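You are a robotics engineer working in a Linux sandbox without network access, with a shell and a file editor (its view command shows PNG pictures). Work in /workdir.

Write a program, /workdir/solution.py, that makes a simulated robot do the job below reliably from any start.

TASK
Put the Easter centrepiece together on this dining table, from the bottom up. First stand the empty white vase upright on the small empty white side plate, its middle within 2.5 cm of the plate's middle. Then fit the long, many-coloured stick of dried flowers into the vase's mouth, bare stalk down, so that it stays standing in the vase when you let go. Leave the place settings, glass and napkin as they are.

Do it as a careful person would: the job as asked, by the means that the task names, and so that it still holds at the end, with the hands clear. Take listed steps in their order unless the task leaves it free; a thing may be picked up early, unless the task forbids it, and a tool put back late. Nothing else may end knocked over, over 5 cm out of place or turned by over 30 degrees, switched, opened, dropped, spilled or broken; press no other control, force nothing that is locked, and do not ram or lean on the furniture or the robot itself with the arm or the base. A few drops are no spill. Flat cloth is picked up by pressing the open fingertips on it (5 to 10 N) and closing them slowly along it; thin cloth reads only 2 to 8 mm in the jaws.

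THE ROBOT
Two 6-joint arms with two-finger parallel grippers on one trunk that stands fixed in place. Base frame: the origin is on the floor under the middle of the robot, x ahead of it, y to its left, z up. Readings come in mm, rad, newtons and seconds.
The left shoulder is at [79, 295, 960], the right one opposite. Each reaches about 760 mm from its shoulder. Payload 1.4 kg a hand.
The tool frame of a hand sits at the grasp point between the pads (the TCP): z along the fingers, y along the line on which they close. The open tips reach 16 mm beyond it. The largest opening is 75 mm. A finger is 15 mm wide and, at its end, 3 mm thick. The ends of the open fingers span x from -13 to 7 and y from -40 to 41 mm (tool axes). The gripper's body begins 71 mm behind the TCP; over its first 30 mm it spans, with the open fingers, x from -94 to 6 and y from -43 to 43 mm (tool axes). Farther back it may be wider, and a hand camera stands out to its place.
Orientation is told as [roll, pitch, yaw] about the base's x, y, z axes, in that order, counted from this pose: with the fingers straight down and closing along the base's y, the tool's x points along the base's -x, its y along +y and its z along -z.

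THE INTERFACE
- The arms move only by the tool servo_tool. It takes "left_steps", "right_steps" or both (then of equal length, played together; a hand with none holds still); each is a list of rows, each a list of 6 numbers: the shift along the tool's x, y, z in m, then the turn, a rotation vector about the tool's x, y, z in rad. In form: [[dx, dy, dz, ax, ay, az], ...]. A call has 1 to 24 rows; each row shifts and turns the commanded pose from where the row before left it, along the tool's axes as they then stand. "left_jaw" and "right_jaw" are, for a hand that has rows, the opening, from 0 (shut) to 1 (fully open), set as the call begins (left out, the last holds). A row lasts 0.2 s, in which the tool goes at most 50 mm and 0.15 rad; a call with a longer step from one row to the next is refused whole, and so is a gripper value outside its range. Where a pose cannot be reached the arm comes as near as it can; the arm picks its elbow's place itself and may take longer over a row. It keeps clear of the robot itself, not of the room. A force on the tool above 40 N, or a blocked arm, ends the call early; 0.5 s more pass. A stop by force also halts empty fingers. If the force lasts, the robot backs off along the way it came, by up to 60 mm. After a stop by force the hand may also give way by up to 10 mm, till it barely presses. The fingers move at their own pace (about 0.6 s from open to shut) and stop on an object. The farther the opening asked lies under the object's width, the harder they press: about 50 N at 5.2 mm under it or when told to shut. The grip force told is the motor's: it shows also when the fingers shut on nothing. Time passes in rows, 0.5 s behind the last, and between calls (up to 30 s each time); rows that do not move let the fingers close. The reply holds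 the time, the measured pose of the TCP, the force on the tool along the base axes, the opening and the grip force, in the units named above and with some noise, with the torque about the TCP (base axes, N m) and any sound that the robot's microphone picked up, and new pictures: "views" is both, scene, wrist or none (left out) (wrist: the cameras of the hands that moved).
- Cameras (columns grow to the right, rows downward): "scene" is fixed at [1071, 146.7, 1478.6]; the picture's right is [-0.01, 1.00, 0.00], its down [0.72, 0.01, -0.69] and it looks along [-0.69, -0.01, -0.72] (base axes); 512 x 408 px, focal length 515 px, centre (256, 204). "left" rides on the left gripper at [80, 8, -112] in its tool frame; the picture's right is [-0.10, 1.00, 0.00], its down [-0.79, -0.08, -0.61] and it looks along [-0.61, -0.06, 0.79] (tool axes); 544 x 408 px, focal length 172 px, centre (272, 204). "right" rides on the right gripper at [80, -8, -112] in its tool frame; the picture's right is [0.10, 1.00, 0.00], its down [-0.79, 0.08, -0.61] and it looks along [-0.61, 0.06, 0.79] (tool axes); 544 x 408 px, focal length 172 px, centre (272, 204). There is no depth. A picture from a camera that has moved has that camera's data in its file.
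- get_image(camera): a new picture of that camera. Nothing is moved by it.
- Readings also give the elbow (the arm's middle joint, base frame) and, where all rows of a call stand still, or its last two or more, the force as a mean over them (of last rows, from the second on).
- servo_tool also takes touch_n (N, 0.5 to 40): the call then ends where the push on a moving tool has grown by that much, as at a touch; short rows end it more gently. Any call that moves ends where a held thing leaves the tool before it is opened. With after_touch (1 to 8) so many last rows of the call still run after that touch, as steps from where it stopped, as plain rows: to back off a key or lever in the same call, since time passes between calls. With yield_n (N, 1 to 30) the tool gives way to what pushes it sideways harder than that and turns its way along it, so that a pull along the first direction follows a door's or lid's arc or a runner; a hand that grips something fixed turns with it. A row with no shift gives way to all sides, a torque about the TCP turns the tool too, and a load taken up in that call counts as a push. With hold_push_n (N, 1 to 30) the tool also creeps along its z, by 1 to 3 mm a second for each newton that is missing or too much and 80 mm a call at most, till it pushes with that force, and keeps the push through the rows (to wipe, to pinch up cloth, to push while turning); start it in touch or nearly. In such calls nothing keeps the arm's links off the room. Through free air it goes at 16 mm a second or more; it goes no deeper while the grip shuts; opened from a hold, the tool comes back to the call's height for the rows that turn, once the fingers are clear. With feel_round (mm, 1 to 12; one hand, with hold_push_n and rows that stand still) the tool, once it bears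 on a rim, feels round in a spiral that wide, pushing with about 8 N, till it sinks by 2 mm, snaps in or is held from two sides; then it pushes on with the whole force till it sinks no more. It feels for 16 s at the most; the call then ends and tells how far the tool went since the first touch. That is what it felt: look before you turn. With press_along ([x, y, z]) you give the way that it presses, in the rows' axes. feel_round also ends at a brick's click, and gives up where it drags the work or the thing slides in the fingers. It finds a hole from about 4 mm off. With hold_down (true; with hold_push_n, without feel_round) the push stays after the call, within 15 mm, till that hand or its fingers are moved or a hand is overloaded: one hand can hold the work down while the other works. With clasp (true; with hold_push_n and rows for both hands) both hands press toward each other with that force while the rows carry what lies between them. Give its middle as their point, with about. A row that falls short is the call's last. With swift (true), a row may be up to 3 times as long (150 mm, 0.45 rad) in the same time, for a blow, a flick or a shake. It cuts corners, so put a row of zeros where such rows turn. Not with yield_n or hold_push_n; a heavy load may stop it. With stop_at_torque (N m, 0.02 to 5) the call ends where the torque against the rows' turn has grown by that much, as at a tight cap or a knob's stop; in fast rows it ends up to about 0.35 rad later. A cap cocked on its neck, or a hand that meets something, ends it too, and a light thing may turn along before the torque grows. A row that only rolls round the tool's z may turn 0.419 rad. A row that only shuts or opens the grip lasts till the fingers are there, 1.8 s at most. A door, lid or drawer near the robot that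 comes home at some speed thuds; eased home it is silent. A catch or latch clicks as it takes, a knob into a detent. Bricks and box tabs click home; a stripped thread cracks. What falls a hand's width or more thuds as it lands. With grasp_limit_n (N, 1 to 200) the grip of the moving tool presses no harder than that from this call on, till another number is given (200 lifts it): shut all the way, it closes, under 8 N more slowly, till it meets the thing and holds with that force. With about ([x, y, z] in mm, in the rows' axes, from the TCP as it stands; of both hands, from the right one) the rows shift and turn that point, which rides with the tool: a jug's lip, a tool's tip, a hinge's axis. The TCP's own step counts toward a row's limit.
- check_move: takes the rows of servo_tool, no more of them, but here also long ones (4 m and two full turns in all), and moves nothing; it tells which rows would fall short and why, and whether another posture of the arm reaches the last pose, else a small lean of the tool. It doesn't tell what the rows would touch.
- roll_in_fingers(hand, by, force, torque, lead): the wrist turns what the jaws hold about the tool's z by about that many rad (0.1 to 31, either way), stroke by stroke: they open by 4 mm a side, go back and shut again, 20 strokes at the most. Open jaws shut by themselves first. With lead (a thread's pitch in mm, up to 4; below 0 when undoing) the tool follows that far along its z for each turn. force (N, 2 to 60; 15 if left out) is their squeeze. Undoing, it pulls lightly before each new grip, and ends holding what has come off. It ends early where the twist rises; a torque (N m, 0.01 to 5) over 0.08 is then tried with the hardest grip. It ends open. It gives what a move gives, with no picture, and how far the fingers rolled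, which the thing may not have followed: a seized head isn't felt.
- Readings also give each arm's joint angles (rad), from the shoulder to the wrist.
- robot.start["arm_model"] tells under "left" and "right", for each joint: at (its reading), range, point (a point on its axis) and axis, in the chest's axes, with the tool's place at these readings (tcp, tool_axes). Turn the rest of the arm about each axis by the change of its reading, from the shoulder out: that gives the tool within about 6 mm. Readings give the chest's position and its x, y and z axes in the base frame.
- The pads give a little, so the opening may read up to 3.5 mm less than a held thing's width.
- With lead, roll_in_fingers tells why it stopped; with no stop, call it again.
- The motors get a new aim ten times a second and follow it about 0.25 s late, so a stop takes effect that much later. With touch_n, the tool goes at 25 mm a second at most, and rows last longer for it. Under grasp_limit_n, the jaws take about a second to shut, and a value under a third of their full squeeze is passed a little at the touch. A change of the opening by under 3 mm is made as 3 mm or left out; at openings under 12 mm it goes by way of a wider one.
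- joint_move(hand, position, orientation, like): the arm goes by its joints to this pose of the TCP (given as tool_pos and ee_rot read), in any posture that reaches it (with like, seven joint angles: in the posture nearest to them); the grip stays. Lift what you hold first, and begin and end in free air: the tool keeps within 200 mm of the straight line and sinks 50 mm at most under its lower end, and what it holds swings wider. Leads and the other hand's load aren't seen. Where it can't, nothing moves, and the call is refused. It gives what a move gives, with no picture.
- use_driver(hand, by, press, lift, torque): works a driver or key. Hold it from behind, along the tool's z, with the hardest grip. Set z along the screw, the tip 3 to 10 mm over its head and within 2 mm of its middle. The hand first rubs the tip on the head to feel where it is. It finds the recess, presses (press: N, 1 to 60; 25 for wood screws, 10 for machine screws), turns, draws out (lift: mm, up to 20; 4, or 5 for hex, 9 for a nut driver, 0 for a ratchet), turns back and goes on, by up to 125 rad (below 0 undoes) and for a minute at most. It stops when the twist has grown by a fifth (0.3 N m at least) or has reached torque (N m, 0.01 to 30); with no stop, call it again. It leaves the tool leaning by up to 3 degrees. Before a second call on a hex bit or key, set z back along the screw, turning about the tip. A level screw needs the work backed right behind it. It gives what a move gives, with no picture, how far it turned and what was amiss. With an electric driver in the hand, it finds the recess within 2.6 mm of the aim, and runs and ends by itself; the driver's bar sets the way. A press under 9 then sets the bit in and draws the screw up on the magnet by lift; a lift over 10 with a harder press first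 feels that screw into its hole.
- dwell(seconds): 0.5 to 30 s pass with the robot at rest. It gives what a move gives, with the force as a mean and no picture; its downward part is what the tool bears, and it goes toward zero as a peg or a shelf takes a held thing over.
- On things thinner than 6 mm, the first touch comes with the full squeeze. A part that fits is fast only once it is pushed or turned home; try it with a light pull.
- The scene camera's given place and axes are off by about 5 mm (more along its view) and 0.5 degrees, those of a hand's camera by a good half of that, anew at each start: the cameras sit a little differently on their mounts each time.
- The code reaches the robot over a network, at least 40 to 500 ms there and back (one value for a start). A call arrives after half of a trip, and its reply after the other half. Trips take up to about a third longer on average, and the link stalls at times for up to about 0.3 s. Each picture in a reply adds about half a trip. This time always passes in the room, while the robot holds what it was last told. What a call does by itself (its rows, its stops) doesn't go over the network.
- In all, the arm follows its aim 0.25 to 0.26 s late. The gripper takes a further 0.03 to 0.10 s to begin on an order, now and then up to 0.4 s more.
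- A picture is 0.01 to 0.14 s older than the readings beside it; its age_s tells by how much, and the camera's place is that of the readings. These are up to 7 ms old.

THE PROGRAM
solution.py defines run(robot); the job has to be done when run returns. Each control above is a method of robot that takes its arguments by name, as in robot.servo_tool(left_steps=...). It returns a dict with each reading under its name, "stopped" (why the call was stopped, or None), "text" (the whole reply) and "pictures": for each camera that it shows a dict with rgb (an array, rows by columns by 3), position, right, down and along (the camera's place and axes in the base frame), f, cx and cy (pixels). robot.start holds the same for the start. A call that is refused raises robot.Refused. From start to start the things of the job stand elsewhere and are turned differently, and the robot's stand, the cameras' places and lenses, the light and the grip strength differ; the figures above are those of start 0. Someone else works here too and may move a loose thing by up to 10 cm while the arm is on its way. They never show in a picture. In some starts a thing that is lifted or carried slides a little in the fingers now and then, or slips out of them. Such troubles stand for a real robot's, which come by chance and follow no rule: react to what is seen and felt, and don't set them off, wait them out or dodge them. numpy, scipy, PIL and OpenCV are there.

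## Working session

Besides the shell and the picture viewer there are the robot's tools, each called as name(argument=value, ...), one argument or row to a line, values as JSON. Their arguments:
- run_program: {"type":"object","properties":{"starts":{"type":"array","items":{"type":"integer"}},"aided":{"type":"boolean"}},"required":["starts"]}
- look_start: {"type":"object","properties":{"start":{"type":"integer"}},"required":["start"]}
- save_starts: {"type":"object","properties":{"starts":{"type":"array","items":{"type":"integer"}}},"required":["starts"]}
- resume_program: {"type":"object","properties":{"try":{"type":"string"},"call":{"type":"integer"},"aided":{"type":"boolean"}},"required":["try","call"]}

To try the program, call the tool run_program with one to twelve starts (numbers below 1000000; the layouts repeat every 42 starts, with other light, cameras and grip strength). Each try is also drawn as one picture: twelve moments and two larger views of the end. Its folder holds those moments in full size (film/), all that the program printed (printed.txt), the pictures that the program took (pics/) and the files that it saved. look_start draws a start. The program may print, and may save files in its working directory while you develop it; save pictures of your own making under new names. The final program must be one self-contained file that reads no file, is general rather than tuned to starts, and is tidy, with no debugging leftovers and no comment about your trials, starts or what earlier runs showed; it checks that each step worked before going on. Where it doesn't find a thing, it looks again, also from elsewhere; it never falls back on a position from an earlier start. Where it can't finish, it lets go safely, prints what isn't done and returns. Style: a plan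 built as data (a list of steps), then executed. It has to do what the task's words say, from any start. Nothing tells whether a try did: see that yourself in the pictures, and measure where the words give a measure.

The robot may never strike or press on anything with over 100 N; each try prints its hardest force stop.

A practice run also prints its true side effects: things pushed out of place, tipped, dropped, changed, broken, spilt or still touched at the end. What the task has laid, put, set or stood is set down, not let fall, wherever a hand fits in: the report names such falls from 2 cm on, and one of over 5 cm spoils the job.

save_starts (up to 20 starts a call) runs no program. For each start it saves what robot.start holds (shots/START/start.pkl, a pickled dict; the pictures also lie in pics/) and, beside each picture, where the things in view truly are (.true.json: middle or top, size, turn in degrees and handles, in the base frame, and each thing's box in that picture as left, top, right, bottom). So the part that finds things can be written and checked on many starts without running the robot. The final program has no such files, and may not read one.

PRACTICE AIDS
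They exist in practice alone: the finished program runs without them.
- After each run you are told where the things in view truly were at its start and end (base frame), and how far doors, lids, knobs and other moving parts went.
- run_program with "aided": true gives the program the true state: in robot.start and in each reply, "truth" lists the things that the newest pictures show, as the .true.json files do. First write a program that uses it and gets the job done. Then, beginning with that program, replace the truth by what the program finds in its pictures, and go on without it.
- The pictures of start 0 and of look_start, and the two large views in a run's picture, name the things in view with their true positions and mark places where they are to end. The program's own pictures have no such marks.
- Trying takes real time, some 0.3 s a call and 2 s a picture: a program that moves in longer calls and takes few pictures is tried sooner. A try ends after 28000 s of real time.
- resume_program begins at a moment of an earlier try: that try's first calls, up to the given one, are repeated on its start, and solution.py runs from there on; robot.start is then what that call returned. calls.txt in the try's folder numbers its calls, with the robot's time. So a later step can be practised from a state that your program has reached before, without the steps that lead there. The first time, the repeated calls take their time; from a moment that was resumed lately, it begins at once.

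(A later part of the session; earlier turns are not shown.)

```bash
cd /workdir && sed -n 1200,1661p solution.py
```

```text
    for height in np.linspace(STICK_LIFT / 4, STICK_LIFT, 4):
        slides = np.linspace(0, np.clip(inward, -height, height), 12)[:, None]
        places = pose.position + height * UP - slides * along
        joints = room.arm.solve(Pose(places, np.broadcast_to(pose.rotation, (len(places), 3, 3))))
        clear = np.minimum.accumulate(room.arm_gap(joints, 2 * STICK_RADIUS, floors=(0, TABLE + 20))) > 1.5 * TIGHT
        poses.append(Pose(places[clear][-1], pose.rotation) if clear.any() else hovering(pose, height))
    return poses


def free_run(room, views, stick, way):
    """How far the stick can slide towards its tip (1) or its head (-1)."""
    reach = np.arange(25.0, 300.0, 10.0)
    points = slid(stick, way * reach[:, None] - STICK_LENGTH * (way < 0)).tip
    free = bare_runner(views, points) & (room.gap(with_radius(points, TIGHT)[:, None], 0) > 0)
    return np.append(reach[~free], reach[-1])[0] - reach[0]


def plan_stick_drag(room, stick, distance):
    """Merit and plan of the best pull that draws the stick along itself, at most by this distance.

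    To reach farther, the hand may lean over as it goes.
    """
    grips, awkward = stick_grips([130, 145, 165, 196, 226, 257, 289])
    grips = grips._replace(depth=np.full_like(grips.depth, -np.sqrt(STICK_RADIUS ** 2 - (DRAG_OPENING / 2) ** 2)))
    best = -np.inf, None
    for leaning in np.radians([0, 0.1, 0.15, 0.2, 0.25]):
        gaps = np.inf
        for stroke in np.linspace(0, distance, 1 + int(abs(distance) / 15)):
            leant = grips._replace(lean=grips.lean + leaning * stroke)
            gaps = np.minimum(gaps, room.pose_gap(approach_poses(grip_pose(leant, slid(stick, stroke))), DRAG_OPENING))
            ease = 2 * np.minimum(gaps, ROOMY) + 20 * np.minimum(gaps, TIGHT) - awkward - 10 * abs(leaning * stroke)
            merits = np.where((gaps > 0) & (np.abs(leant.lean) < 0.7), abs(stroke) + ease, -np.inf)
            if abs(stroke) > 25 and merits.max() > best[0]:
                best = merits.max(), Drag(pick(grips, merits.argmax()), pick(leant, merits.argmax()), stroke)
    return best


# ------------------------------------------------------------------- the job

WORK_CENTRE, WORK_REACH, MOVED_REACH = np.array([550.0, 80.0]), 420, 130
# How far the vase may be off the plate's middle and lean: what is aimed at, and what will do at a pinch.
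WELL_PLACED, PLACED = (12.0, np.radians(4.5)), (19.0, np.radians(9))
ATTEMPTS, SEARCHES, PLACINGS, DRAGS = 16, 5, 3, 4
LEEWAYS = (0, 6, 12, 20)
DRAG_PUSH, DRAG_SINK = 2.5, 3.0  # N and mm by which the fingertips bear on the stick that they draw
DRAG_COST = 12  # what a pull has to gain in merit

# How a thing is held: the widths that the jaws can read, and how far it can swivel and slide in them.
Hold = namedtuple("Hold", "widths swivel slide")
HOLDS = {"vase": Hold((2.5, 26), 0.4, 16), "stick": Hold((15, 37), 1.2, 32)}
EMPTY_GRIP = 0.35  # N that fingers read at most when they touch nothing
DEEP_PINCH = 7.5  # a pinch that spans the wall's curve reads at least this width
# N for the stick: at its point of balance, for each mm off that point, and once it has slipped.
GENTLE_GRIP, LEVER_GRIP, FIRM_GRIP = 1.3, 0.045, 2.1
LEAST_LIMIT = 1


class Job:
    """What is known of the table, and the steps that work on it."""

    def __init__(self, robot):
        self.robot, self.rig = robot, Rig()
        self.arms = {side: Arm(robot, side, self.rig) for side in BASES}
        self.things, self.seen, self.views, self.overviews = {}, set(), [], []
        self.calibrated, self.slipped, self.placings = {"scene"}, set(), 0
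        self.arm = self.holding = self.held = self.grip = self.pose_for = self.middle = None
        self.yaw = self.azimuth = self.twist = self.leeway = 0.0

    # Looking

    def take_pictures(self):
        reply = self.robot.servo_tool(left_steps=[STILL], right_steps=[STILL], views="both")
        for arm in self.arms.values():
            arm.reply = reply
            self.rig.doubt(arm.side, arm.read_joints())
        self.views = [View(camera, shot, self.arms[camera].read_joints() if camera in self.arms else None)
                      for camera, shot in reply["pictures"].items()]
        self.rig.place(self.views)

    def search_area(self, name):
        if name not in self.seen:
            return WORK_CENTRE, WORK_REACH
        return KINDS[name].numbers(self.things[name])[:2], MOVED_REACH

    def locate(self, views):
        """The things that are not in a hand and that one picture at least shows well."""
        found = {"plate": locate_plate(views, *self.search_area("plate"))[0]}
        if self.holding != "vase":
            found["vase"] = locate_vase(views, *self.search_area("vase"), found["plate"])[0]
        if self.holding != "stick":
            sticks = [locate_lying_stick(views)] + ([locate_standing_stick(views, found["vase"])] if "vase" in found else [])
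            found["stick"] = max(sticks, key=lambda stick: stick[1])[0]
        return {name: thing for name, thing in found.items()
                if any(KINDS[name].fit(view, view.eye, thing, 1)[0] > KINDS[name].least for view in views)}

    def look(self):
        """Updates the things and the calibration from new pictures."""
        self.take_pictures()
        seen = self.locate([view for view in self.views if view.camera in self.calibrated])
        marks = {name: thing for name, thing in seen.items() if name != "stick" or thing.along[2] == 0}
        for view in self.views:
            if marks and view.camera in self.arms:
                self.rig.align(view, marks)
        sightings = [sight(view, name, thing) for view in self.views for name, thing in marks.items()]
        sightings = [s for s in sightings if s.rating > KINDS[s.name].least]
        if sightings:
            seen.update(self.rig.learn(sightings, marks))
            self.calibrated.update(s.view.camera for s in sightings)
        self.rig.place(self.views)
        self.things.update(seen)
        self.seen = set(seen)

    def room(self, arm, **changes):
        """The room around an arm, without what is held and with some things put elsewhere or left out."""
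        other = next(other for other in self.arms.values() if other is not arm)
        things = {**self.things, **changes, self.holding: None}
        return Room(arm, other, [thing for thing in things.values() if thing is not None], self.leeway)

    def with_least_leeway(self, planner, name):
        """A plan that keeps the usual gaps or, where there is none, one that comes closer to the things."""
        for self.leeway in LEEWAYS:
            merit, *plan = planner()
            if np.isfinite(merit):
                return plan
        raise Setback(f"the {name} is where no hand can take it")

    def find_napkin(self):
        """The napkin stands in the hands' way; it is looked for until two looks together leave no doubt."""
        if "plate" in self.things and (len(self.overviews) < 6 or "napkin" not in self.things):
            self.overviews = self.overviews[-6:] + self.views
            self.rig.place(self.overviews)
            napkin = locate_napkin(self.overviews, self.things["plate"], 300)
            if napkin:
                self.things["napkin"] = napkin

    def take_posts(self, shunned):
        """Takes both hands clear of the work, to where their cameras see it; tells whether one moved."""
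        targets = np.vstack([np.atleast_2d(KINDS[name].marks(thing) if name in KINDS else thing.fold + 80 * UP)
                             for name, thing in self.things.items()] or [vector(*WORK_CENTRE, TABLE)])
        scene, moved = np.array(self.robot.start["pictures"]["scene"]["position"], float), False
        for arm in sorted(self.arms.values(), key=lambda arm: arm is not self.arm):
            room = self.room(arm)
            post = plan_post(room, targets, scene, shunned)
            if post is not None:
                arm.opening, moved = FULL_OPENING, True
                arm.follow(plan_route(room, post, FULL_OPENING))
        self.arm = None
        return moved

    def survey(self):
        """Finds all things with the hands clear of them, from other places if need be."""
        shunned, self.leeway = [], 0
        self.look()
        self.find_napkin()
        for _ in range(SEARCHES):
            if self.take_posts(shunned) or shunned:
                self.look()
                self.find_napkin()
            missing = sorted(set(KINDS) - self.seen | {"napkin"} - set(self.things))
            if not missing:
                self.middle = runner_middle(next(view for view in self.views if view.camera == "scene"), self.things["plate"])
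                return
            shunned = shunned[-4:] + [view.eye.position[0] for view in self.views if view.camera in self.arms]
        raise DeadEnd("not in sight: " + ", ".join(missing))

    def spot(self):
        return Vase(self.things["plate"] + PLATE_WELL * UP, UP)

    def vase_is_on_plate(self):
        vase, fussy = self.things["vase"], self.placings < PLACINGS and not self.stick_is_in_vase()
        offset, lean = WELL_PLACED if fussy else PLACED
        middle = vase.foot + VASE_HEIGHT / 2 * vase.axis
        return length((middle - self.things["plate"])[:2]) < offset and vase.axis[2] > np.cos(lean)

    def stick_is_in_vase(self):
        return self.things["stick"].along[2] > 0.7

    # Moves that both things need

    def approach(self, name, opening):
        """Brings the open fingers close over a thing, looking twice on the way down; gives the pose for taking it."""
        arm, planned = self.arm, self.pose_for(self.things[name])
        arm.opening = opening
        arm.follow(plan_route(self.room(arm), arm.solve(hovering(planned, HOVER)), opening))
        for height, pace in ((NEAR, STEADY), (0.8 * NEAR, SLOW)):
            self.look()
            pose = self.pose_for(self.things[name])
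            if name not in self.seen or length(pose.position - planned.position) > 25:
                raise Setback(f"the {name} is no longer where it was")
            arm.move(hovering(pose, height), pace)
        return pose

    def straddle(self, name, pose):
        self.arm.move(pose, SLOW)
        self.arm.settle()
        if length(self.arm.miss()) > 9:
            raise Setback(f"the fingers did not get around the {name}")

    def take_hold(self, name):
        if not HOLDS[name].widths[0] < self.arm.read("width") < HOLDS[name].widths[1]:
            raise Setback(f"the fingers missed the {name}")
        self.holding, self.arm.trail = name, [self.arm.aim]

    def feels(self, name):
        return self.arm.read("width") > HOLDS[name].widths[0] and self.arm.squeeze() > EMPTY_GRIP

    def check_hold(self):
        """Looks at the room and at how the thing sits in the fingers; gives where it is."""
        arm, name = self.arm, self.holding
        self.look()
        if not self.feels(name):
            raise Setback(f"the {name} has slipped out of the fingers")
        held, offset, rating = locate_held(self.views, arm.side, KINDS[name].fit, arm.pose, self.held, HOLDS[name])
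        if rating < 0.6 * KINDS[name].least:
            raise Setback(f"it cannot be seen how the {name} sits in the fingers")
        self.held = held
        self.rig.shift(arm.side, offset)
        return carried(arm.pose, held)

    def release(self, opening):
        arm = self.arm
        self.things[self.holding], self.holding = carried(arm.pose, self.held), None
        if arm.weight:
            arm.bear(0, arm.load_point)
        arm.open_jaws(opening)

    def rise(self):
        """Lifts the open hand off what it has let go."""
        arm = self.arm
        for goal in approach_poses(arm.goal)[1::-1]:
            arm.move_towards(goal)

    def put_back(self, name):
        """Takes a thing back to where it was picked up, for as long as the fingers feel it."""
        for _ in range(4):
            with suppress(Slip):
                self.arm.await_jaws()
                if self.feels(name):
                    self.arm.retrace()
                else:
                    self.slipped.add(name)
                return

    def back_out(self):
        """After a setback: puts back what is held and lifts the hand clear."""
        arm, name = self.arm, self.holding
        self.seen, self.holding = set(), None
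        if arm is None:
            return
        if name:
            self.put_back(name)
        arm.bear(0, arm.load_point)
        if arm.opening < STICK_OPENING and arm.opening != DRAG_OPENING:
            arm.open_jaws(PINCH_OPENING)
        if arm.pose.position[2] < TABLE + NAPKIN_HEIGHT + NEAR:
            self.rise()

    # The vase

    def best_pinch(self):
        """Merit, hold, heading and hand for taking the vase to the plate."""
        return max(((*plan_pinch(self.room(arm, vase=None), self.things["vase"], self.spot()), arm)
                    for arm in self.arms.values()), key=lambda plan: plan[0])

    def reach_for_vase(self):
        self.held, self.yaw, self.arm = self.with_least_leeway(self.best_pinch, "vase")
        self.pose_for = lambda vase: pinch_pose(self.arm, self.held, vase, self.yaw)
        self.straddle("vase", self.approach("vase", PINCH_OPENING))

    def pinch_vase(self):
        arm = self.arm
        arm.shut_jaws(FULL_GRIP)
        self.take_hold("vase")
        for _ in range(2):
            if arm.read("width") < DEEP_PINCH:
                arm.open_jaws(PINCH_OPENING)
                self.rig.shift(arm.side, 5 * UP)
                arm.move(self.pose_for(self.things["vase"]), SLOW)
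                arm.shut_jaws(FULL_GRIP)
                self.take_hold("vase")

    def lift_vase(self):
        arm = self.arm
        arm.bear(VASE_WEIGHT, self.held.foot + 0.45 * VASE_HEIGHT * self.held.axis)
        arm.move(hovering(arm.goal, TABLE + VASE_CARRY - self.things["vase"].foot[2]), SLOW)
        self.check_hold()

    def carry_vase(self):
        arm = self.arm
        for _ in range(4):
            room, spot = self.room(arm), self.spot()
            (self.yaw,), (merit,) = best_yaws(room, Vase(self.held.foot[None], self.held.axis[None]), spot)
            if not np.isfinite(merit):
                raise Setback("the vase cannot be stood on the plate in this hold")
            foot = spot.foot + (VASE_CARRY - PLATE_WELL) * UP
            arm.follow(plan_carry(room, self.held, foot, self.yaw, self.things["stick"]), STEADY)
            arm.settle()
            vase = self.check_hold()
            if "plate" in self.seen and length((vase.foot - self.spot().foot)[:2]) < 15 and vase.axis[2] > np.cos(0.1):
                return
        raise Setback("the vase did not get over the plate")

    def set_vase_down(self):
        arm, pose = self.arm, self.pose_for(self.spot())
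        arm.move(raised(pose, 20), SLOW)
        arm.settle()
        arm.move(raised(pose, -3), SLOW)
        self.release(PINCH_OPENING)
        self.placings += 1
        self.rise()

    # The stick

    def best_pick(self, stick):
        """Merit, grip and hand for taking the stick to the vase."""
        return max(((*plan_stick_pick(self.room(arm, stick=None), stick, self.things["vase"], self.middle), arm)
                    for arm in self.arms.values()), key=lambda plan: plan[0])

    def way_inward(self):
        """How far the stick would have to slide towards its tip to lie over the middle of the runner."""
        stick = self.things["stick"]
        return (stick.tip + STICK_BALANCE * stick.along - self.middle) @ stick.along

    def best_drags(self):
        """Merit, and plan and hand for each pull that draws the stick along itself to a better place for lifting it."""
        stick, rooms = self.things["stick"], [self.room(arm, stick=None) for arm in self.arms.values()]

        def worth(slide):
            return self.best_pick(slid(stick, slide))[0] - 0.15 * abs(slide - self.way_inward())

        slides = [way * far for way in (1, -1) for far in np.arange(30, free_run(rooms[0], self.views, stick, way), 30)]
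        goal, done, drags = max([0, *slides], key=worth), [0], []
        while len(drags) < DRAGS:
            merit, drag, arm = max(((*plan_stick_drag(room, slid(stick, done[-1]), goal - done[-1]), room.arm)
                                    for room in rooms), key=lambda plan: plan[0])
            if not np.isfinite(merit):
                break
            drags.append((drag, arm))
            done.append(done[-1] + drag.stroke)
        merits = [worth(slide) - DRAG_COST * count for count, slide in enumerate(done)]
        return max(merits), drags[:np.argmax(merits)]

    def drag_stick(self, drag, arm):
        self.arm, self.pose_for = arm, lambda stick: grip_pose(drag.first, stick)
        arm.move(raised(self.approach("stick", DRAG_OPENING), -DRAG_SINK), SLOW)
        arm.bear(-DRAG_PUSH, vector(0, 0, FINGERTIP))
        self.things["stick"] = slid(self.things["stick"], drag.stroke)
        arm.move_towards(raised(grip_pose(drag.last, self.things["stick"]), -DRAG_SINK), SLOW)
        arm.bear(0, arm.load_point)
        self.rise()

    def draw_stick_inward(self):
        """Draws the stick away from the table's edge and from its neighbours, so that it can be taken in the middle."""
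        for _ in range(DRAGS):
            drags, = self.with_least_leeway(self.best_drags, "stick")
            if not drags:
                return
            self.drag_stick(*drags[0])
            self.survey()

    def reach_for_stick(self):
        """The fingertips feel for the table, so that they can close just clear of it.

        They come to that height from above; the joints' friction then keeps the round stick from pushing them up.
        """
        self.grip, self.arm = self.with_least_leeway(lambda: self.best_pick(self.things["stick"]), "stick")
        arm, self.held = self.arm, stick_in_hand(self.grip)
        self.pose_for = lambda stick: grip_pose(self.grip, stick)
        pose = self.approach("stick", STICK_OPENING)
        touch = raised(pose, (STICK_OPENING / 2 - STICK_RADIUS) * abs(np.sin(self.grip.roll)) - TIP_CLEARANCE)
        arm.move(raised(touch, -6), SLOW)
        early = arm.pose.position[2] - touch.position[2]
        if early > 11:
            raise Setback("the fingers did not get down to the table")
        self.rig.shift(arm.side, -early * UP)
        arm.move(raised(pose, 12), SLOW)
        self.straddle("stick", pose)
        if arm.miss()[2] > 1:
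            arm.move(raised(pose, -arm.miss()[2]), SLOW)

    def grip_stick(self):
        """Where a gentle grip will not do, the jaws shut anew until they overshoot to a firm one.

        A higher force limit would crush the flowers.
        """
        arm, lever = self.arm, abs(self.grip.place - STICK_BALANCE)
        need = FIRM_GRIP if "stick" in self.slipped else min(LEVER_GRIP * lever, FIRM_GRIP)
        arm.ease_jaws_shut(GENTLE_GRIP, *HOLDS["stick"].widths)
        self.take_hold("stick")
        for _ in range(8):
            if arm.squeeze() > need:
                return
            arm.step_jaws(2 * JAW_STEP - 1)
            arm.shut_jaws(LEAST_LIMIT)
            self.take_hold("stick")

    def lift_stick(self):
        for pose in plan_stick_lift(self.room(self.arm), self.held, self.way_inward()):
            self.arm.move_towards(pose)
        self.check_hold()

    def raise_stick_over_vase(self):
        arm = self.arm
        for _ in range(5):
            room, vase = self.room(arm), self.things["vase"]
            merit, self.azimuth, self.twist = plan_insertion(room, self.held, vase, arm.joints, self.middle)
            if not np.isfinite(merit) or not self.vase_is_on_plate():
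                raise Setback("the stick cannot be stood in the vase")
            arm.follow(plan_route(room, arm.solve(self.insertion()[0]), 0, self.held), STEADY)
            self.check_hold()
            poses = self.insertion()
            if ("vase" in self.seen and length(poses[0].position - arm.pose.position) < 25
                    and insertion_gap(self.room(arm), poses) > TIGHT / 2):
                return
        raise Setback("the stick did not get over the vase")

    def insertion(self):
        return insertion_poses(self.held, self.things["vase"], self.azimuth, self.twist)

    def stand_stick_in_vase(self):
        arm, (over, inside, leaning) = self.arm, self.insertion()
        arm.move(over, SLOW)
        arm.move(inside, SLOW)
        tip = self.check_hold().tip - self.things["vase"].foot
        if length(tip[:2]) > VASE_BORE or tip[2] > VASE_HEIGHT:
            raise Setback("the stalk did not go into the vase")
        arm.move(self.insertion()[-1], SLOW)
        self.release(FULL_OPENING)
        arm.move_towards(withdrawn(arm.goal))


Goal = namedtuple("Goal", "wording reached steps")
PLAN = [
    Goal("stand the vase on the side plate", Job.vase_is_on_plate,
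         [Job.reach_for_vase, Job.pinch_vase, Job.lift_vase, Job.carry_vase, Job.set_vase_down]),
    Goal("stand the flower stick in the vase", Job.stick_is_in_vase,
         [Job.draw_stick_inward, Job.reach_for_stick, Job.grip_stick, Job.lift_stick, Job.raise_stick_over_vase,
          Job.stand_stick_in_vase]),
]


def run(robot):
    job, pending, upset = Job(robot), PLAN, False
    for attempt in range(ATTEMPTS + 1):
        try:
            if upset:
                job.back_out()
            upset = False
            job.survey()
            pending = [goal for goal in PLAN if not goal.reached(job)]
            if not pending or attempt == ATTEMPTS:
                break
            for step in pending[0].steps:
                step(job)
        except (Setback, robot.Refused) as setback:
            print("Setback:", setback)
            upset = True
        except DeadEnd as dead_end:
            print("Giving up:", dead_end)
            break
    for goal in pending:
        print("Not done:", goal.wording)
```

run_program(
  starts=[129,130,131,132,133,134,135,136,137,138,139,140],
)

```text
start 129: the program ran to its end; ended at 499 s after 264 calls; force stops 0; side effects: none; picture: runs/105_start129/film.png
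truly, at the start (base frame, mm): vase middle [731.0, 263.0, 820.0], turned -29.0 degrees; side plate middle [523.0, -28.0, 768.0], turned 135.0 degrees; dried flower palm middle [464.0, 47.0, 775.0], turned -135.0 degrees; tall glass middle [387.0, 111.0, 828.0], turned 135.0 degrees; soup spoon middle [242.0, 258.0, 766.0], turned -42.0 degrees; boiled egg half middle [430.0, 344.0, 777.0], turned 39.0 degrees; soup plate middle [417.0, 357.0, 784.0], turned 126.0 degrees; glass charger plate middle [417.0, 361.0, 770.0], turned -154.0 degrees; folded daffodil napkin middle [409.0, 80.0, 837.0], turned -133.0 degrees; sausage slice middle [422.0, 388.0, 773.0], turned 135.0 degrees; fork middle [525.0, 534.0, 766.0], turned -48.0 degrees
truly, at the end (base frame, mm): vase middle [525.0, -32.0, 824.0], turned -40.0 degrees; side plate middle [523.0, -29.0, 768.0], turned 135.0 degrees; dried flower palm middle [517.0, 21.0, 926.0], turned 98.0 degrees; vase top [525.0, -32.0, 770.0], turned -40.0 degrees; boiled egg half middle [430.0, 344.0, 777.0], turned 39.0 degrees; soup plate middle [417.0, 357.0, 784.0], turned 126.0 degrees; glass charger plate middle [417.0, 361.0, 770.0], turned -154.0 degrees; sausage slice middle [422.0, 388.0, 773.0], turned 135.0 degrees; tall glass middle [387.0, 111.0, 828.0], turned 135.0 degrees; soup spoon middle [242.0, 258.0, 766.0], turned -42.0 degrees; folded daffodil napkin middle [409.0, 80.0, 837.0], turned -133.0 degrees; fork middle [525.0, 534.0, 766.0], turned -48.0 degrees; fork middle [718.0, -226.0, 766.0], turned 137.0 degrees
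Setback: stopped in row 8 (left hand): the held thing left the tool; the commanded pose is now the measured one
Setback: the stick cannot be stood in the vase
Setback: the stick has slipped out of the fingers

start 130: the program ran to its end; ended at 258 s after 133 calls; force stops 0; side effects: none; picture: runs/105_start130/film.png
truly, at the start (base frame, mm): vase middle [705.0, 214.0, 820.0], turned 135.0 degrees; side plate middle [488.0, -64.0, 768.0], turned 135.0 degrees; dried flower palm middle [429.0, 12.0, 775.0], turned -135.0 degrees; folded daffodil napkin middle [374.0, 45.0, 837.0], turned -133.0 degrees; tall glass middle [352.0, 76.0, 828.0], turned 135.0 degrees; sausage slice middle [386.0, 353.0, 773.0], turned 135.0 degrees; soup plate middle [382.0, 322.0, 784.0], turned 126.0 degrees; glass charger plate middle [382.0, 325.0, 770.0], turned -154.0 degrees; boiled egg half middle [395.0, 309.0, 777.0], turned 39.0 degrees; soup spoon middle [206.0, 223.0, 766.0], turned -42.0 degrees; fork middle [490.0, 498.0, 766.0], turned -48.0 degrees
truly, at the end (base frame, mm): vase middle [491.0, -64.0, 826.0], turned 131.0 degrees; side plate middle [488.0, -64.0, 768.0], turned 135.0 degrees; dried flower palm middle [539.0, -56.0, 931.0], turned 14.0 degrees; vase top [493.0, -65.0, 772.0], turned 131.0 degrees; boiled egg half middle [395.0, 309.0, 777.0], turned 39.0 degrees; soup plate middle [382.0, 322.0, 784.0], turned 126.0 degrees; glass charger plate middle [382.0, 325.0, 770.0], turned -154.0 degrees; tall glass middle [352.0, 76.0, 828.0], turned 135.0 degrees; sausage slice middle [386.0, 353.0, 773.0], turned 135.0 degrees; folded daffodil napkin middle [374.0, 45.0, 837.0], turned -133.0 degrees; fork middle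 [682.0, -262.0, 766.0], turned 137.0 degrees; fork middle [490.0, 498.0, 766.0], turned -48.0 degrees; soup spoon middle [206.0, 223.0, 766.0], turned -42.0 degrees; tall glass middle [789.0, 504.0, 828.0], turned 135.0 degrees; folded daffodil napkin middle [817.0, 485.0, 837.0], turned -140.0 degrees; sausage slice middle [794.0, -57.0, 773.0], turned 135.0 degrees
Setback: the vase is no longer where it was

start 131: the program ran to its end; ended at 258 s after 129 calls; force stops 0; side effects: none; picture: runs/105_start131/film.png
truly, at the start (base frame, mm): vase middle [655.0, 260.0, 820.0], turned 23.0 degrees; side plate middle [488.0, 7.0, 768.0], turned 135.0 degrees; dried flower palm middle [429.0, 82.0, 775.0], turned -135.0 degrees; tall glass middle [352.0, 146.0, 828.0], turned 135.0 degrees; folded daffodil napkin middle [374.0, 115.0, 837.0], turned -133.0 degrees; soup spoon middle [206.0, 294.0, 766.0], turned -42.0 degrees; boiled egg half middle [395.0, 380.0, 777.0], turned 39.0 degrees; soup plate middle [382.0, 393.0, 784.0], turned 126.0 degrees; glass charger plate middle [382.0, 396.0, 770.0], turned -154.0 degrees; sausage slice middle [386.0, 424.0, 773.0], turned 135.0 degrees; fork middle [490.0, 569.0, 766.0], turned -48.0 degrees
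truly, at the end (base frame, mm): vase middle [491.0, 4.0, 824.0], turned 9.0 degrees; side plate middle [488.0, 7.0, 768.0], turned 135.0 degrees; dried flower palm middle [527.0, 42.0, 927.0], turned 46.0 degrees; vase top [491.0, 4.0, 770.0], turned 9.0 degrees; boiled egg half middle [395.0, 380.0, 777.0], turned 39.0 degrees; soup plate middle [382.0, 393.0, 784.0], turned 126.0 degrees; glass charger plate middle [382.0, 396.0, 770.0], turned -154.0 degrees; sausage slice middle [386.0, 424.0, 773.0], turned 135.0 degrees; tall glass middle [352.0, 146.0, 828.0], turned 135.0 degrees; soup spoon middle [206.0, 294.0, 766.0], turned -42.0 degrees; folded daffodil napkin middle [374.0, 115.0, 837.0], turned -133.0 degrees; fork middle [490.0, 569.0, 766.0], turned -48.0 degrees; fork middle [682.0, -191.0, 766.0], turned 137.0 degrees

start 132: the program ran to its end; ended at 303 s after 133 calls; force stops 0; side effects: none; picture: runs/105_start132/film.png
truly, at the start (base frame, mm): vase middle [726.0, 18.0, 820.0], turned -8.0 degrees; side plate middle [350.0, -40.0, 768.0], turned 90.0 degrees; dried flower palm middle [362.0, 55.0, 775.0], turned -180.0 degrees; vase top [726.0, 18.0, 766.0], turned -8.0 degrees; folded daffodil napkin middle [346.0, 117.0, 837.0], turned -178.0 degrees; tall glass middle [353.0, 155.0, 828.0], turned 90.0 degrees; fork middle [348.0, -318.0, 766.0], turned 92.0 degrees; soup spoon middle [353.0, 362.0, 766.0], turned -87.0 degrees; boiled egg half middle [548.0, 289.0, 777.0], turned -6.0 degrees; soup plate middle [547.0, 308.0, 784.0], turned 81.0 degrees; soup plate middle [551.0, -271.0, 784.0], turned -115.0 degrees; glass charger plate middle [550.0, 310.0, 770.0], turned 161.0 degrees; glass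 charger plate middle [550.0, -270.0, 770.0], turned 73.0 degrees; sausage slice middle [571.0, -252.0, 773.0], turned 90.0 degrees; boiled egg half middle [549.0, -291.0, 777.0], turned -2.0 degrees; sausage slice middle [573.0, 326.0, 773.0], turned 90.0 degrees
truly, at the end (base frame, mm): vase middle [354.0, -44.0, 824.0], turned -15.0 degrees; side plate middle [351.0, -41.0, 768.0], turned 90.0 degrees; dried flower palm middle [400.0, -19.0, 926.0], turned 28.0 degrees; vase top [354.0, -44.0, 770.0], turned -15.0 degrees; soup plate middle [551.0, -271.0, 784.0], turned -115.0 degrees; boiled egg half middle [549.0, -291.0, 777.0], turned -2.0 degrees; boiled egg half middle [548.0, 289.0, 777.0], turned -6.0 degrees; soup plate middle [547.0, 308.0, 784.0], turned 81.0 degrees; glass charger plate middle [550.0, -270.0, 770.0], turned 73.0 degrees; sausage slice middle [571.0, -252.0, 773.0], turned 90.0 degrees; fork middle [348.0, -318.0, 766.0], turned 92.0 degrees; glass charger plate middle [550.0, 310.0, 770.0], turned 161.0 degrees; sausage slice middle [573.0, 326.0, 773.0], turned 90.0 degrees; tall glass middle [353.0, 155.0, 828.0], turned 90.0 degrees; folded daffodil napkin middle [346.0, 117.0, 837.0], turned -178.0 degrees; soup spoon middle [353.0, 362.0, 766.0], turned -87.0 degrees

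start 133: the program ran to its end; ended at 263 s after 114 calls; force stops 0; side effects: none; picture: runs/105_start133/film.png
truly, at the start (base frame, mm): vase middle [654.0, 189.0, 820.0], turned -152.0 degrees; side plate middle [488.0, -64.0, 768.0], turned 135.0 degrees; dried flower palm middle [429.0, 12.0, 775.0], turned -135.0 degrees; tall glass middle [352.0, 76.0, 828.0], turned 135.0 degrees; boiled egg half middle [395.0, 309.0, 777.0], turned 39.0 degrees; soup plate middle [382.0, 322.0, 784.0], turned 126.0 degrees; folded daffodil napkin middle [374.0, 45.0, 837.0], turned -133.0 degrees; soup spoon middle [206.0, 223.0, 766.0], turned -42.0 degrees; glass charger plate middle [382.0, 325.0, 770.0], turned -154.0 degrees; sausage slice middle [386.0, 353.0, 773.0], turned 135.0 degrees; fork middle [490.0, 498.0, 766.0], turned -48.0 degrees
truly, at the end (base frame, mm): vase middle [490.0, -67.0, 824.0], turned -172.0 degrees; side plate middle [488.0, -64.0, 768.0], turned 135.0 degrees; dried flower palm middle [521.0, -25.0, 929.0], turned 47.0 degrees; vase top [490.0, -67.0, 770.0], turned -172.0 degrees; boiled egg half middle [395.0, 309.0, 777.0], turned 39.0 degrees; soup plate middle [382.0, 322.0, 784.0], turned 126.0 degrees; glass charger plate middle [382.0, 325.0, 770.0], turned -154.0 degrees; sausage slice middle [386.0, 353.0, 773.0], turned 135.0 degrees; tall glass middle [352.0, 76.0, 828.0], turned 135.0 degrees; folded daffodil napkin middle [374.0, 45.0, 837.0], turned -133.0 degrees; soup spoon middle [206.0, 223.0, 766.0], turned -42.0 degrees; fork middle [490.0, 498.0, 766.0], turned -48.0 degrees; fork middle [682.0, -262.0, 766.0], turned 137.0 degrees

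start 134: the program ran to its end; ended at 241 s after 126 calls; force stops 0; side effects: none; picture: runs/105_start134/film.png
truly, at the start (base frame, mm): vase middle [644.0, 186.0, 820.0], turned -119.0 degrees; side plate middle [488.0, -64.0, 768.0], turned 135.0 degrees; dried flower palm middle [429.0, 12.0, 775.0], turned -135.0 degrees; folded daffodil napkin middle [374.0, 45.0, 837.0], turned -133.0 degrees; tall glass middle [352.0, 76.0, 828.0], turned 135.0 degrees; soup spoon middle [206.0, 223.0, 766.0], turned -42.0 degrees; boiled egg half middle [395.0, 309.0, 777.0], turned 39.0 degrees; soup plate middle [382.0, 322.0, 784.0], turned 126.0 degrees; glass charger plate middle [382.0, 325.0, 770.0], turned -154.0 degrees; sausage slice middle [386.0, 353.0, 773.0], turned 135.0 degrees
truly, at the end (base frame, mm): vase middle [489.0, -67.0, 824.0], turned -123.0 degrees; side plate middle [488.0, -64.0, 768.0], turned 135.0 degrees; dried flower palm middle [519.0, -22.0, 925.0], turned 57.0 degrees; vase top [489.0, -67.0, 770.0], turned -123.0 degrees; boiled egg half middle [395.0, 309.0, 777.0], turned 39.0 degrees; soup plate middle [382.0, 322.0, 784.0], turned 126.0 degrees; glass charger plate middle [382.0, 325.0, 770.0], turned -154.0 degrees; sausage slice middle [386.0, 353.0, 773.0], turned 135.0 degrees; tall glass middle [352.0, 76.0, 828.0], turned 135.0 degrees; folded daffodil napkin middle [374.0, 45.0, 837.0], turned -133.0 degrees; soup spoon middle [206.0, 223.0, 766.0], turned -42.0 degrees; fork middle [490.0, 498.0, 766.0], turned -48.0 degrees; fork middle [682.0, -262.0, 766.0], turned 137.0 degrees; tall glass middle [789.0, 504.0, 828.0], turned 135.0 degrees

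start 135: the program ran to its end; ended at 288 s after 133 calls; force stops 0; side effects: none; picture: runs/105_start135/film.png
truly, at the start (base frame, mm): vase middle [724.0, 187.0, 820.0], turned 48.0 degrees; side plate middle [559.0, -64.0, 768.0], turned 135.0 degrees; dried flower palm middle [500.0, 12.0, 775.0], turned -135.0 degrees; soup spoon middle [277.0, 223.0, 766.0], turned -42.0 degrees; tall glass middle [423.0, 76.0, 828.0], turned 135.0 degrees; soup plate middle [452.0, 322.0, 784.0], turned 126.0 degrees; folded daffodil napkin middle [444.0, 45.0, 837.0], turned -133.0 degrees; boiled egg half middle [466.0, 309.0, 777.0], turned 39.0 degrees; glass charger plate middle [453.0, 325.0, 770.0], turned -154.0 degrees; sausage slice middle [457.0, 353.0, 773.0], turned 135.0 degrees; fork middle [561.0, 498.0, 766.0], turned -48.0 degrees
truly, at the end (base frame, mm): vase middle [562.0, -66.0, 824.0], turned 38.0 degrees; side plate middle [559.0, -64.0, 768.0], turned 135.0 degrees; dried flower palm middle [603.0, -32.0, 926.0], turned 40.0 degrees; vase top [562.0, -66.0, 770.0], turned 38.0 degrees; boiled egg half middle [466.0, 309.0, 777.0], turned 39.0 degrees; soup plate middle [452.0, 322.0, 784.0], turned 126.0 degrees; glass charger plate middle [453.0, 325.0, 770.0], turned -154.0 degrees; tall glass middle [423.0, 76.0, 828.0], turned 135.0 degrees; folded daffodil napkin middle [444.0, 45.0, 837.0], turned -133.0 degrees; soup spoon middle [277.0, 223.0, 766.0], turned -42.0 degrees; fork middle [561.0, 498.0, 766.0], turned -48.0 degrees; fork middle [753.0, -262.0, 766.0], turned 137.0 degrees

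start 136: the program ran to its end; ended at 270 s after 120 calls; force stops 0; side effects: none; picture: runs/105_start136/film.png
truly, at the start (base frame, mm): vase middle [699.0, 237.0, 820.0], turned -161.0 degrees; side plate middle [523.0, -28.0, 768.0], turned 135.0 degrees; dried flower palm middle [464.0, 47.0, 775.0], turned -135.0 degrees; tall glass middle [387.0, 111.0, 828.0], turned 135.0 degrees; soup spoon middle [242.0, 258.0, 766.0], turned -42.0 degrees; folded daffodil napkin middle [409.0, 80.0, 837.0], turned -133.0 degrees; boiled egg half middle [430.0, 344.0, 777.0], turned 39.0 degrees; soup plate middle [417.0, 357.0, 784.0], turned 126.0 degrees; glass charger plate middle [417.0, 361.0, 770.0], turned -154.0 degrees; sausage slice middle [422.0, 388.0, 773.0], turned 135.0 degrees; fork middle [525.0, 534.0, 766.0], turned -48.0 degrees
truly, at the end (base frame, mm): vase middle [525.0, -32.0, 824.0], turned -165.0 degrees; side plate middle [523.0, -28.0, 768.0], turned 135.0 degrees; dried flower palm middle [561.0, 3.0, 930.0], turned 44.0 degrees; vase top [525.0, -32.0, 770.0], turned -165.0 degrees; boiled egg half middle [430.0, 344.0, 777.0], turned 39.0 degrees; soup plate middle [417.0, 357.0, 784.0], turned 126.0 degrees; glass charger plate middle [417.0, 361.0, 770.0], turned -154.0 degrees; sausage slice middle [422.0, 388.0, 773.0], turned 135.0 degrees; tall glass middle [387.0, 111.0, 828.0], turned 135.0 degrees; folded daffodil napkin middle [409.0, 80.0, 837.0], turned -133.0 degrees; soup spoon middle [242.0, 258.0, 766.0], turned -42.0 degrees; fork middle [525.0, 534.0, 766.0], turned -48.0 degrees; fork middle [718.0, -226.0, 766.0], turned 137.0 degrees

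start 137: the program ran to its end; ended at 226 s after 115 calls; force stops 0; side effects: none; picture: runs/105_start137/film.png
truly, at the start (base frame, mm): vase middle [731.0, 199.0, 820.0], turned 112.0 degrees; side plate middle [559.0, -64.0, 768.0], turned 135.0 degrees; dried flower palm middle [500.0, 12.0, 775.0], turned -135.0 degrees; folded daffodil napkin middle [444.0, 45.0, 837.0], turned -133.0 degrees; tall glass middle [423.0, 76.0, 828.0], turned 135.0 degrees; sausage slice middle [457.0, 353.0, 773.0], turned 135.0 degrees; soup plate middle [452.0, 322.0, 784.0], turned 126.0 degrees; glass charger plate middle [453.0, 325.0, 770.0], turned -154.0 degrees; boiled egg half middle [466.0, 309.0, 777.0], turned 39.0 degrees; soup spoon middle [277.0, 223.0, 766.0], turned -42.0 degrees; fork middle [561.0, 498.0, 766.0], turned -48.0 degrees
truly, at the end (base frame, mm): vase middle [561.0, -67.0, 824.0], turned 108.0 degrees; side plate middle [559.0, -64.0, 768.0], turned 135.0 degrees; dried flower palm middle [594.0, -30.0, 930.0], turned 45.0 degrees; vase top [561.0, -67.0, 770.0], turned 108.0 degrees; boiled egg half middle [466.0, 309.0, 777.0], turned 39.0 degrees; soup plate middle [452.0, 322.0, 784.0], turned 126.0 degrees; glass charger plate middle [453.0, 325.0, 770.0], turned -154.0 degrees; sausage slice middle [457.0, 353.0, 773.0], turned 135.0 degrees; tall glass middle [423.0, 76.0, 828.0], turned 135.0 degrees; folded daffodil napkin middle [444.0, 45.0, 837.0], turned -133.0 degrees; fork middle [561.0, 498.0, 766.0], turned -48.0 degrees; fork middle [753.0, -262.0, 766.0], turned 137.0 degrees; soup spoon middle [277.0, 223.0, 766.0], turned -42.0 degrees; tall glass middle [859.0, 504.0, 828.0], turned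 135.0 degrees; folded daffodil napkin middle [888.0, 485.0, 837.0], turned -140.0 degrees

start 138: the program ran to its end; ended at 243 s after 125 calls; force stops 0; side effects: none; picture: runs/105_start138/film.png
truly, at the start (base frame, mm): vase middle [687.0, 223.0, 820.0], turned -157.0 degrees; side plate middle [488.0, -64.0, 768.0], turned 135.0 degrees; dried flower palm middle [429.0, 12.0, 775.0], turned -135.0 degrees; boiled egg half middle [395.0, 309.0, 777.0], turned 39.0 degrees; soup plate middle [382.0, 322.0, 784.0], turned 126.0 degrees; tall glass middle [352.0, 76.0, 828.0], turned 135.0 degrees; soup spoon middle [206.0, 223.0, 766.0], turned -42.0 degrees; folded daffodil napkin middle [374.0, 45.0, 837.0], turned -133.0 degrees; glass charger plate middle [382.0, 325.0, 770.0], turned -154.0 degrees; sausage slice middle [386.0, 353.0, 773.0], turned 135.0 degrees; fork middle [490.0, 498.0, 766.0], turned -48.0 degrees
truly, at the end (base frame, mm): vase middle [489.0, -66.0, 824.0], turned -166.0 degrees; side plate middle [488.0, -64.0, 768.0], turned 135.0 degrees; dried flower palm middle [518.0, -21.0, 925.0], turned 59.0 degrees; vase top [489.0, -66.0, 770.0], turned -166.0 degrees; boiled egg half middle [395.0, 309.0, 777.0], turned 39.0 degrees; soup plate middle [382.0, 322.0, 784.0], turned 126.0 degrees; glass charger plate middle [382.0, 325.0, 770.0], turned -154.0 degrees; sausage slice middle [386.0, 353.0, 773.0], turned 135.0 degrees; tall glass middle [352.0, 76.0, 828.0], turned 135.0 degrees; folded daffodil napkin middle [374.0, 45.0, 837.0], turned -133.0 degrees; fork middle [490.0, 498.0, 766.0], turned -48.0 degrees; soup spoon middle [206.0, 223.0, 766.0], turned -42.0 degrees; fork middle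 [682.0, -262.0, 766.0], turned 137.0 degrees; tall glass middle [789.0, 504.0, 828.0], turned 135.0 degrees; folded daffodil napkin middle [817.0, 485.0, 837.0], turned -140.0 degrees

start 139: the program ran to its end; ended at 232 s after 121 calls; force stops 0; side effects: none; picture: runs/105_start139/film.png
truly, at the start (base frame, mm): vase middle [668.0, 177.0, 820.0], turned 42.0 degrees; side plate middle [488.0, -64.0, 768.0], turned 135.0 degrees; dried flower palm middle [429.0, 12.0, 775.0], turned -135.0 degrees; tall glass middle [352.0, 76.0, 828.0], turned 135.0 degrees; boiled egg half middle [395.0, 309.0, 777.0], turned 39.0 degrees; soup plate middle [382.0, 322.0, 784.0], turned 126.0 degrees; folded daffodil napkin middle [374.0, 45.0, 837.0], turned -133.0 degrees; soup spoon middle [206.0, 223.0, 766.0], turned -42.0 degrees; glass charger plate middle [382.0, 325.0, 770.0], turned -154.0 degrees; sausage slice middle [386.0, 353.0, 773.0], turned 135.0 degrees; fork middle [490.0, 498.0, 766.0], turned -48.0 degrees
truly, at the end (base frame, mm): vase middle [490.0, -66.0, 824.0], turned 20.0 degrees; side plate middle [488.0, -64.0, 768.0], turned 135.0 degrees; dried flower palm middle [519.0, -20.0, 928.0], turned 53.0 degrees; vase top [490.0, -66.0, 770.0], turned 20.0 degrees; boiled egg half middle [395.0, 309.0, 777.0], turned 39.0 degrees; soup plate middle [382.0, 322.0, 784.0], turned 126.0 degrees; glass charger plate middle [382.0, 325.0, 770.0], turned -154.0 degrees; sausage slice middle [386.0, 353.0, 773.0], turned 135.0 degrees; tall glass middle [352.0, 76.0, 828.0], turned 135.0 degrees; folded daffodil napkin middle [374.0, 45.0, 837.0], turned -133.0 degrees; fork middle [490.0, 498.0, 766.0], turned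 -48.0 degrees; soup spoon middle [206.0, 223.0, 766.0], turned -42.0 degrees; fork middle [682.0, -262.0, 766.0], turned 137.0 degrees; tall glass middle [789.0, 504.0, 828.0], turned 135.0 degrees; folded daffodil napkin middle [817.0, 485.0, 837.0], turned -140.0 degrees

start 140: the program ran to its end; ended at 260 s after 129 calls; force stops 0; side effects: none; picture: runs/105_start140/film.png
truly, at the start (base frame, mm): vase middle [680.0, 192.0, 820.0], turned -39.0 degrees; side plate middle [488.0, -64.0, 768.0], turned 135.0 degrees; dried flower palm middle [429.0, 12.0, 775.0], turned -135.0 degrees; folded daffodil napkin middle [374.0, 45.0, 837.0], turned -133.0 degrees; tall glass middle [352.0, 76.0, 828.0], turned 135.0 degrees; sausage slice middle [386.0, 353.0, 773.0], turned 135.0 degrees; soup plate middle [382.0, 322.0, 784.0], turned 126.0 degrees; glass charger plate middle [382.0, 325.0, 770.0], turned -154.0 degrees; boiled egg half middle [395.0, 309.0, 777.0], turned 39.0 degrees; fork middle [490.0, 498.0, 766.0], turned -48.0 degrees; soup spoon middle [206.0, 223.0, 766.0], turned -42.0 degrees
truly, at the end (base frame, mm): vase middle [488.0, -66.0, 824.0], turned -62.0 degrees; side plate middle [488.0, -64.0, 768.0], turned 135.0 degrees; dried flower palm middle [533.0, -35.0, 926.0], turned 32.0 degrees; vase top [488.0, -66.0, 770.0], turned -62.0 degrees; boiled egg half middle [395.0, 309.0, 777.0], turned 39.0 degrees; soup plate middle [382.0, 322.0, 784.0], turned 126.0 degrees; glass charger plate middle [382.0, 325.0, 770.0], turned -154.0 degrees; sausage slice middle [386.0, 353.0, 773.0], turned 135.0 degrees; tall glass middle [352.0, 76.0, 828.0], turned 135.0 degrees; folded daffodil napkin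 middle [374.0, 45.0, 837.0], turned -133.0 degrees; fork middle [490.0, 498.0, 766.0], turned -48.0 degrees; soup spoon middle [206.0, 223.0, 766.0], turned -42.0 degrees; fork middle [682.0, -262.0, 766.0], turned 137.0 degrees; tall glass middle [789.0, 504.0, 828.0], turned 135.0 degrees
Setback: the vase is no longer where it was
```

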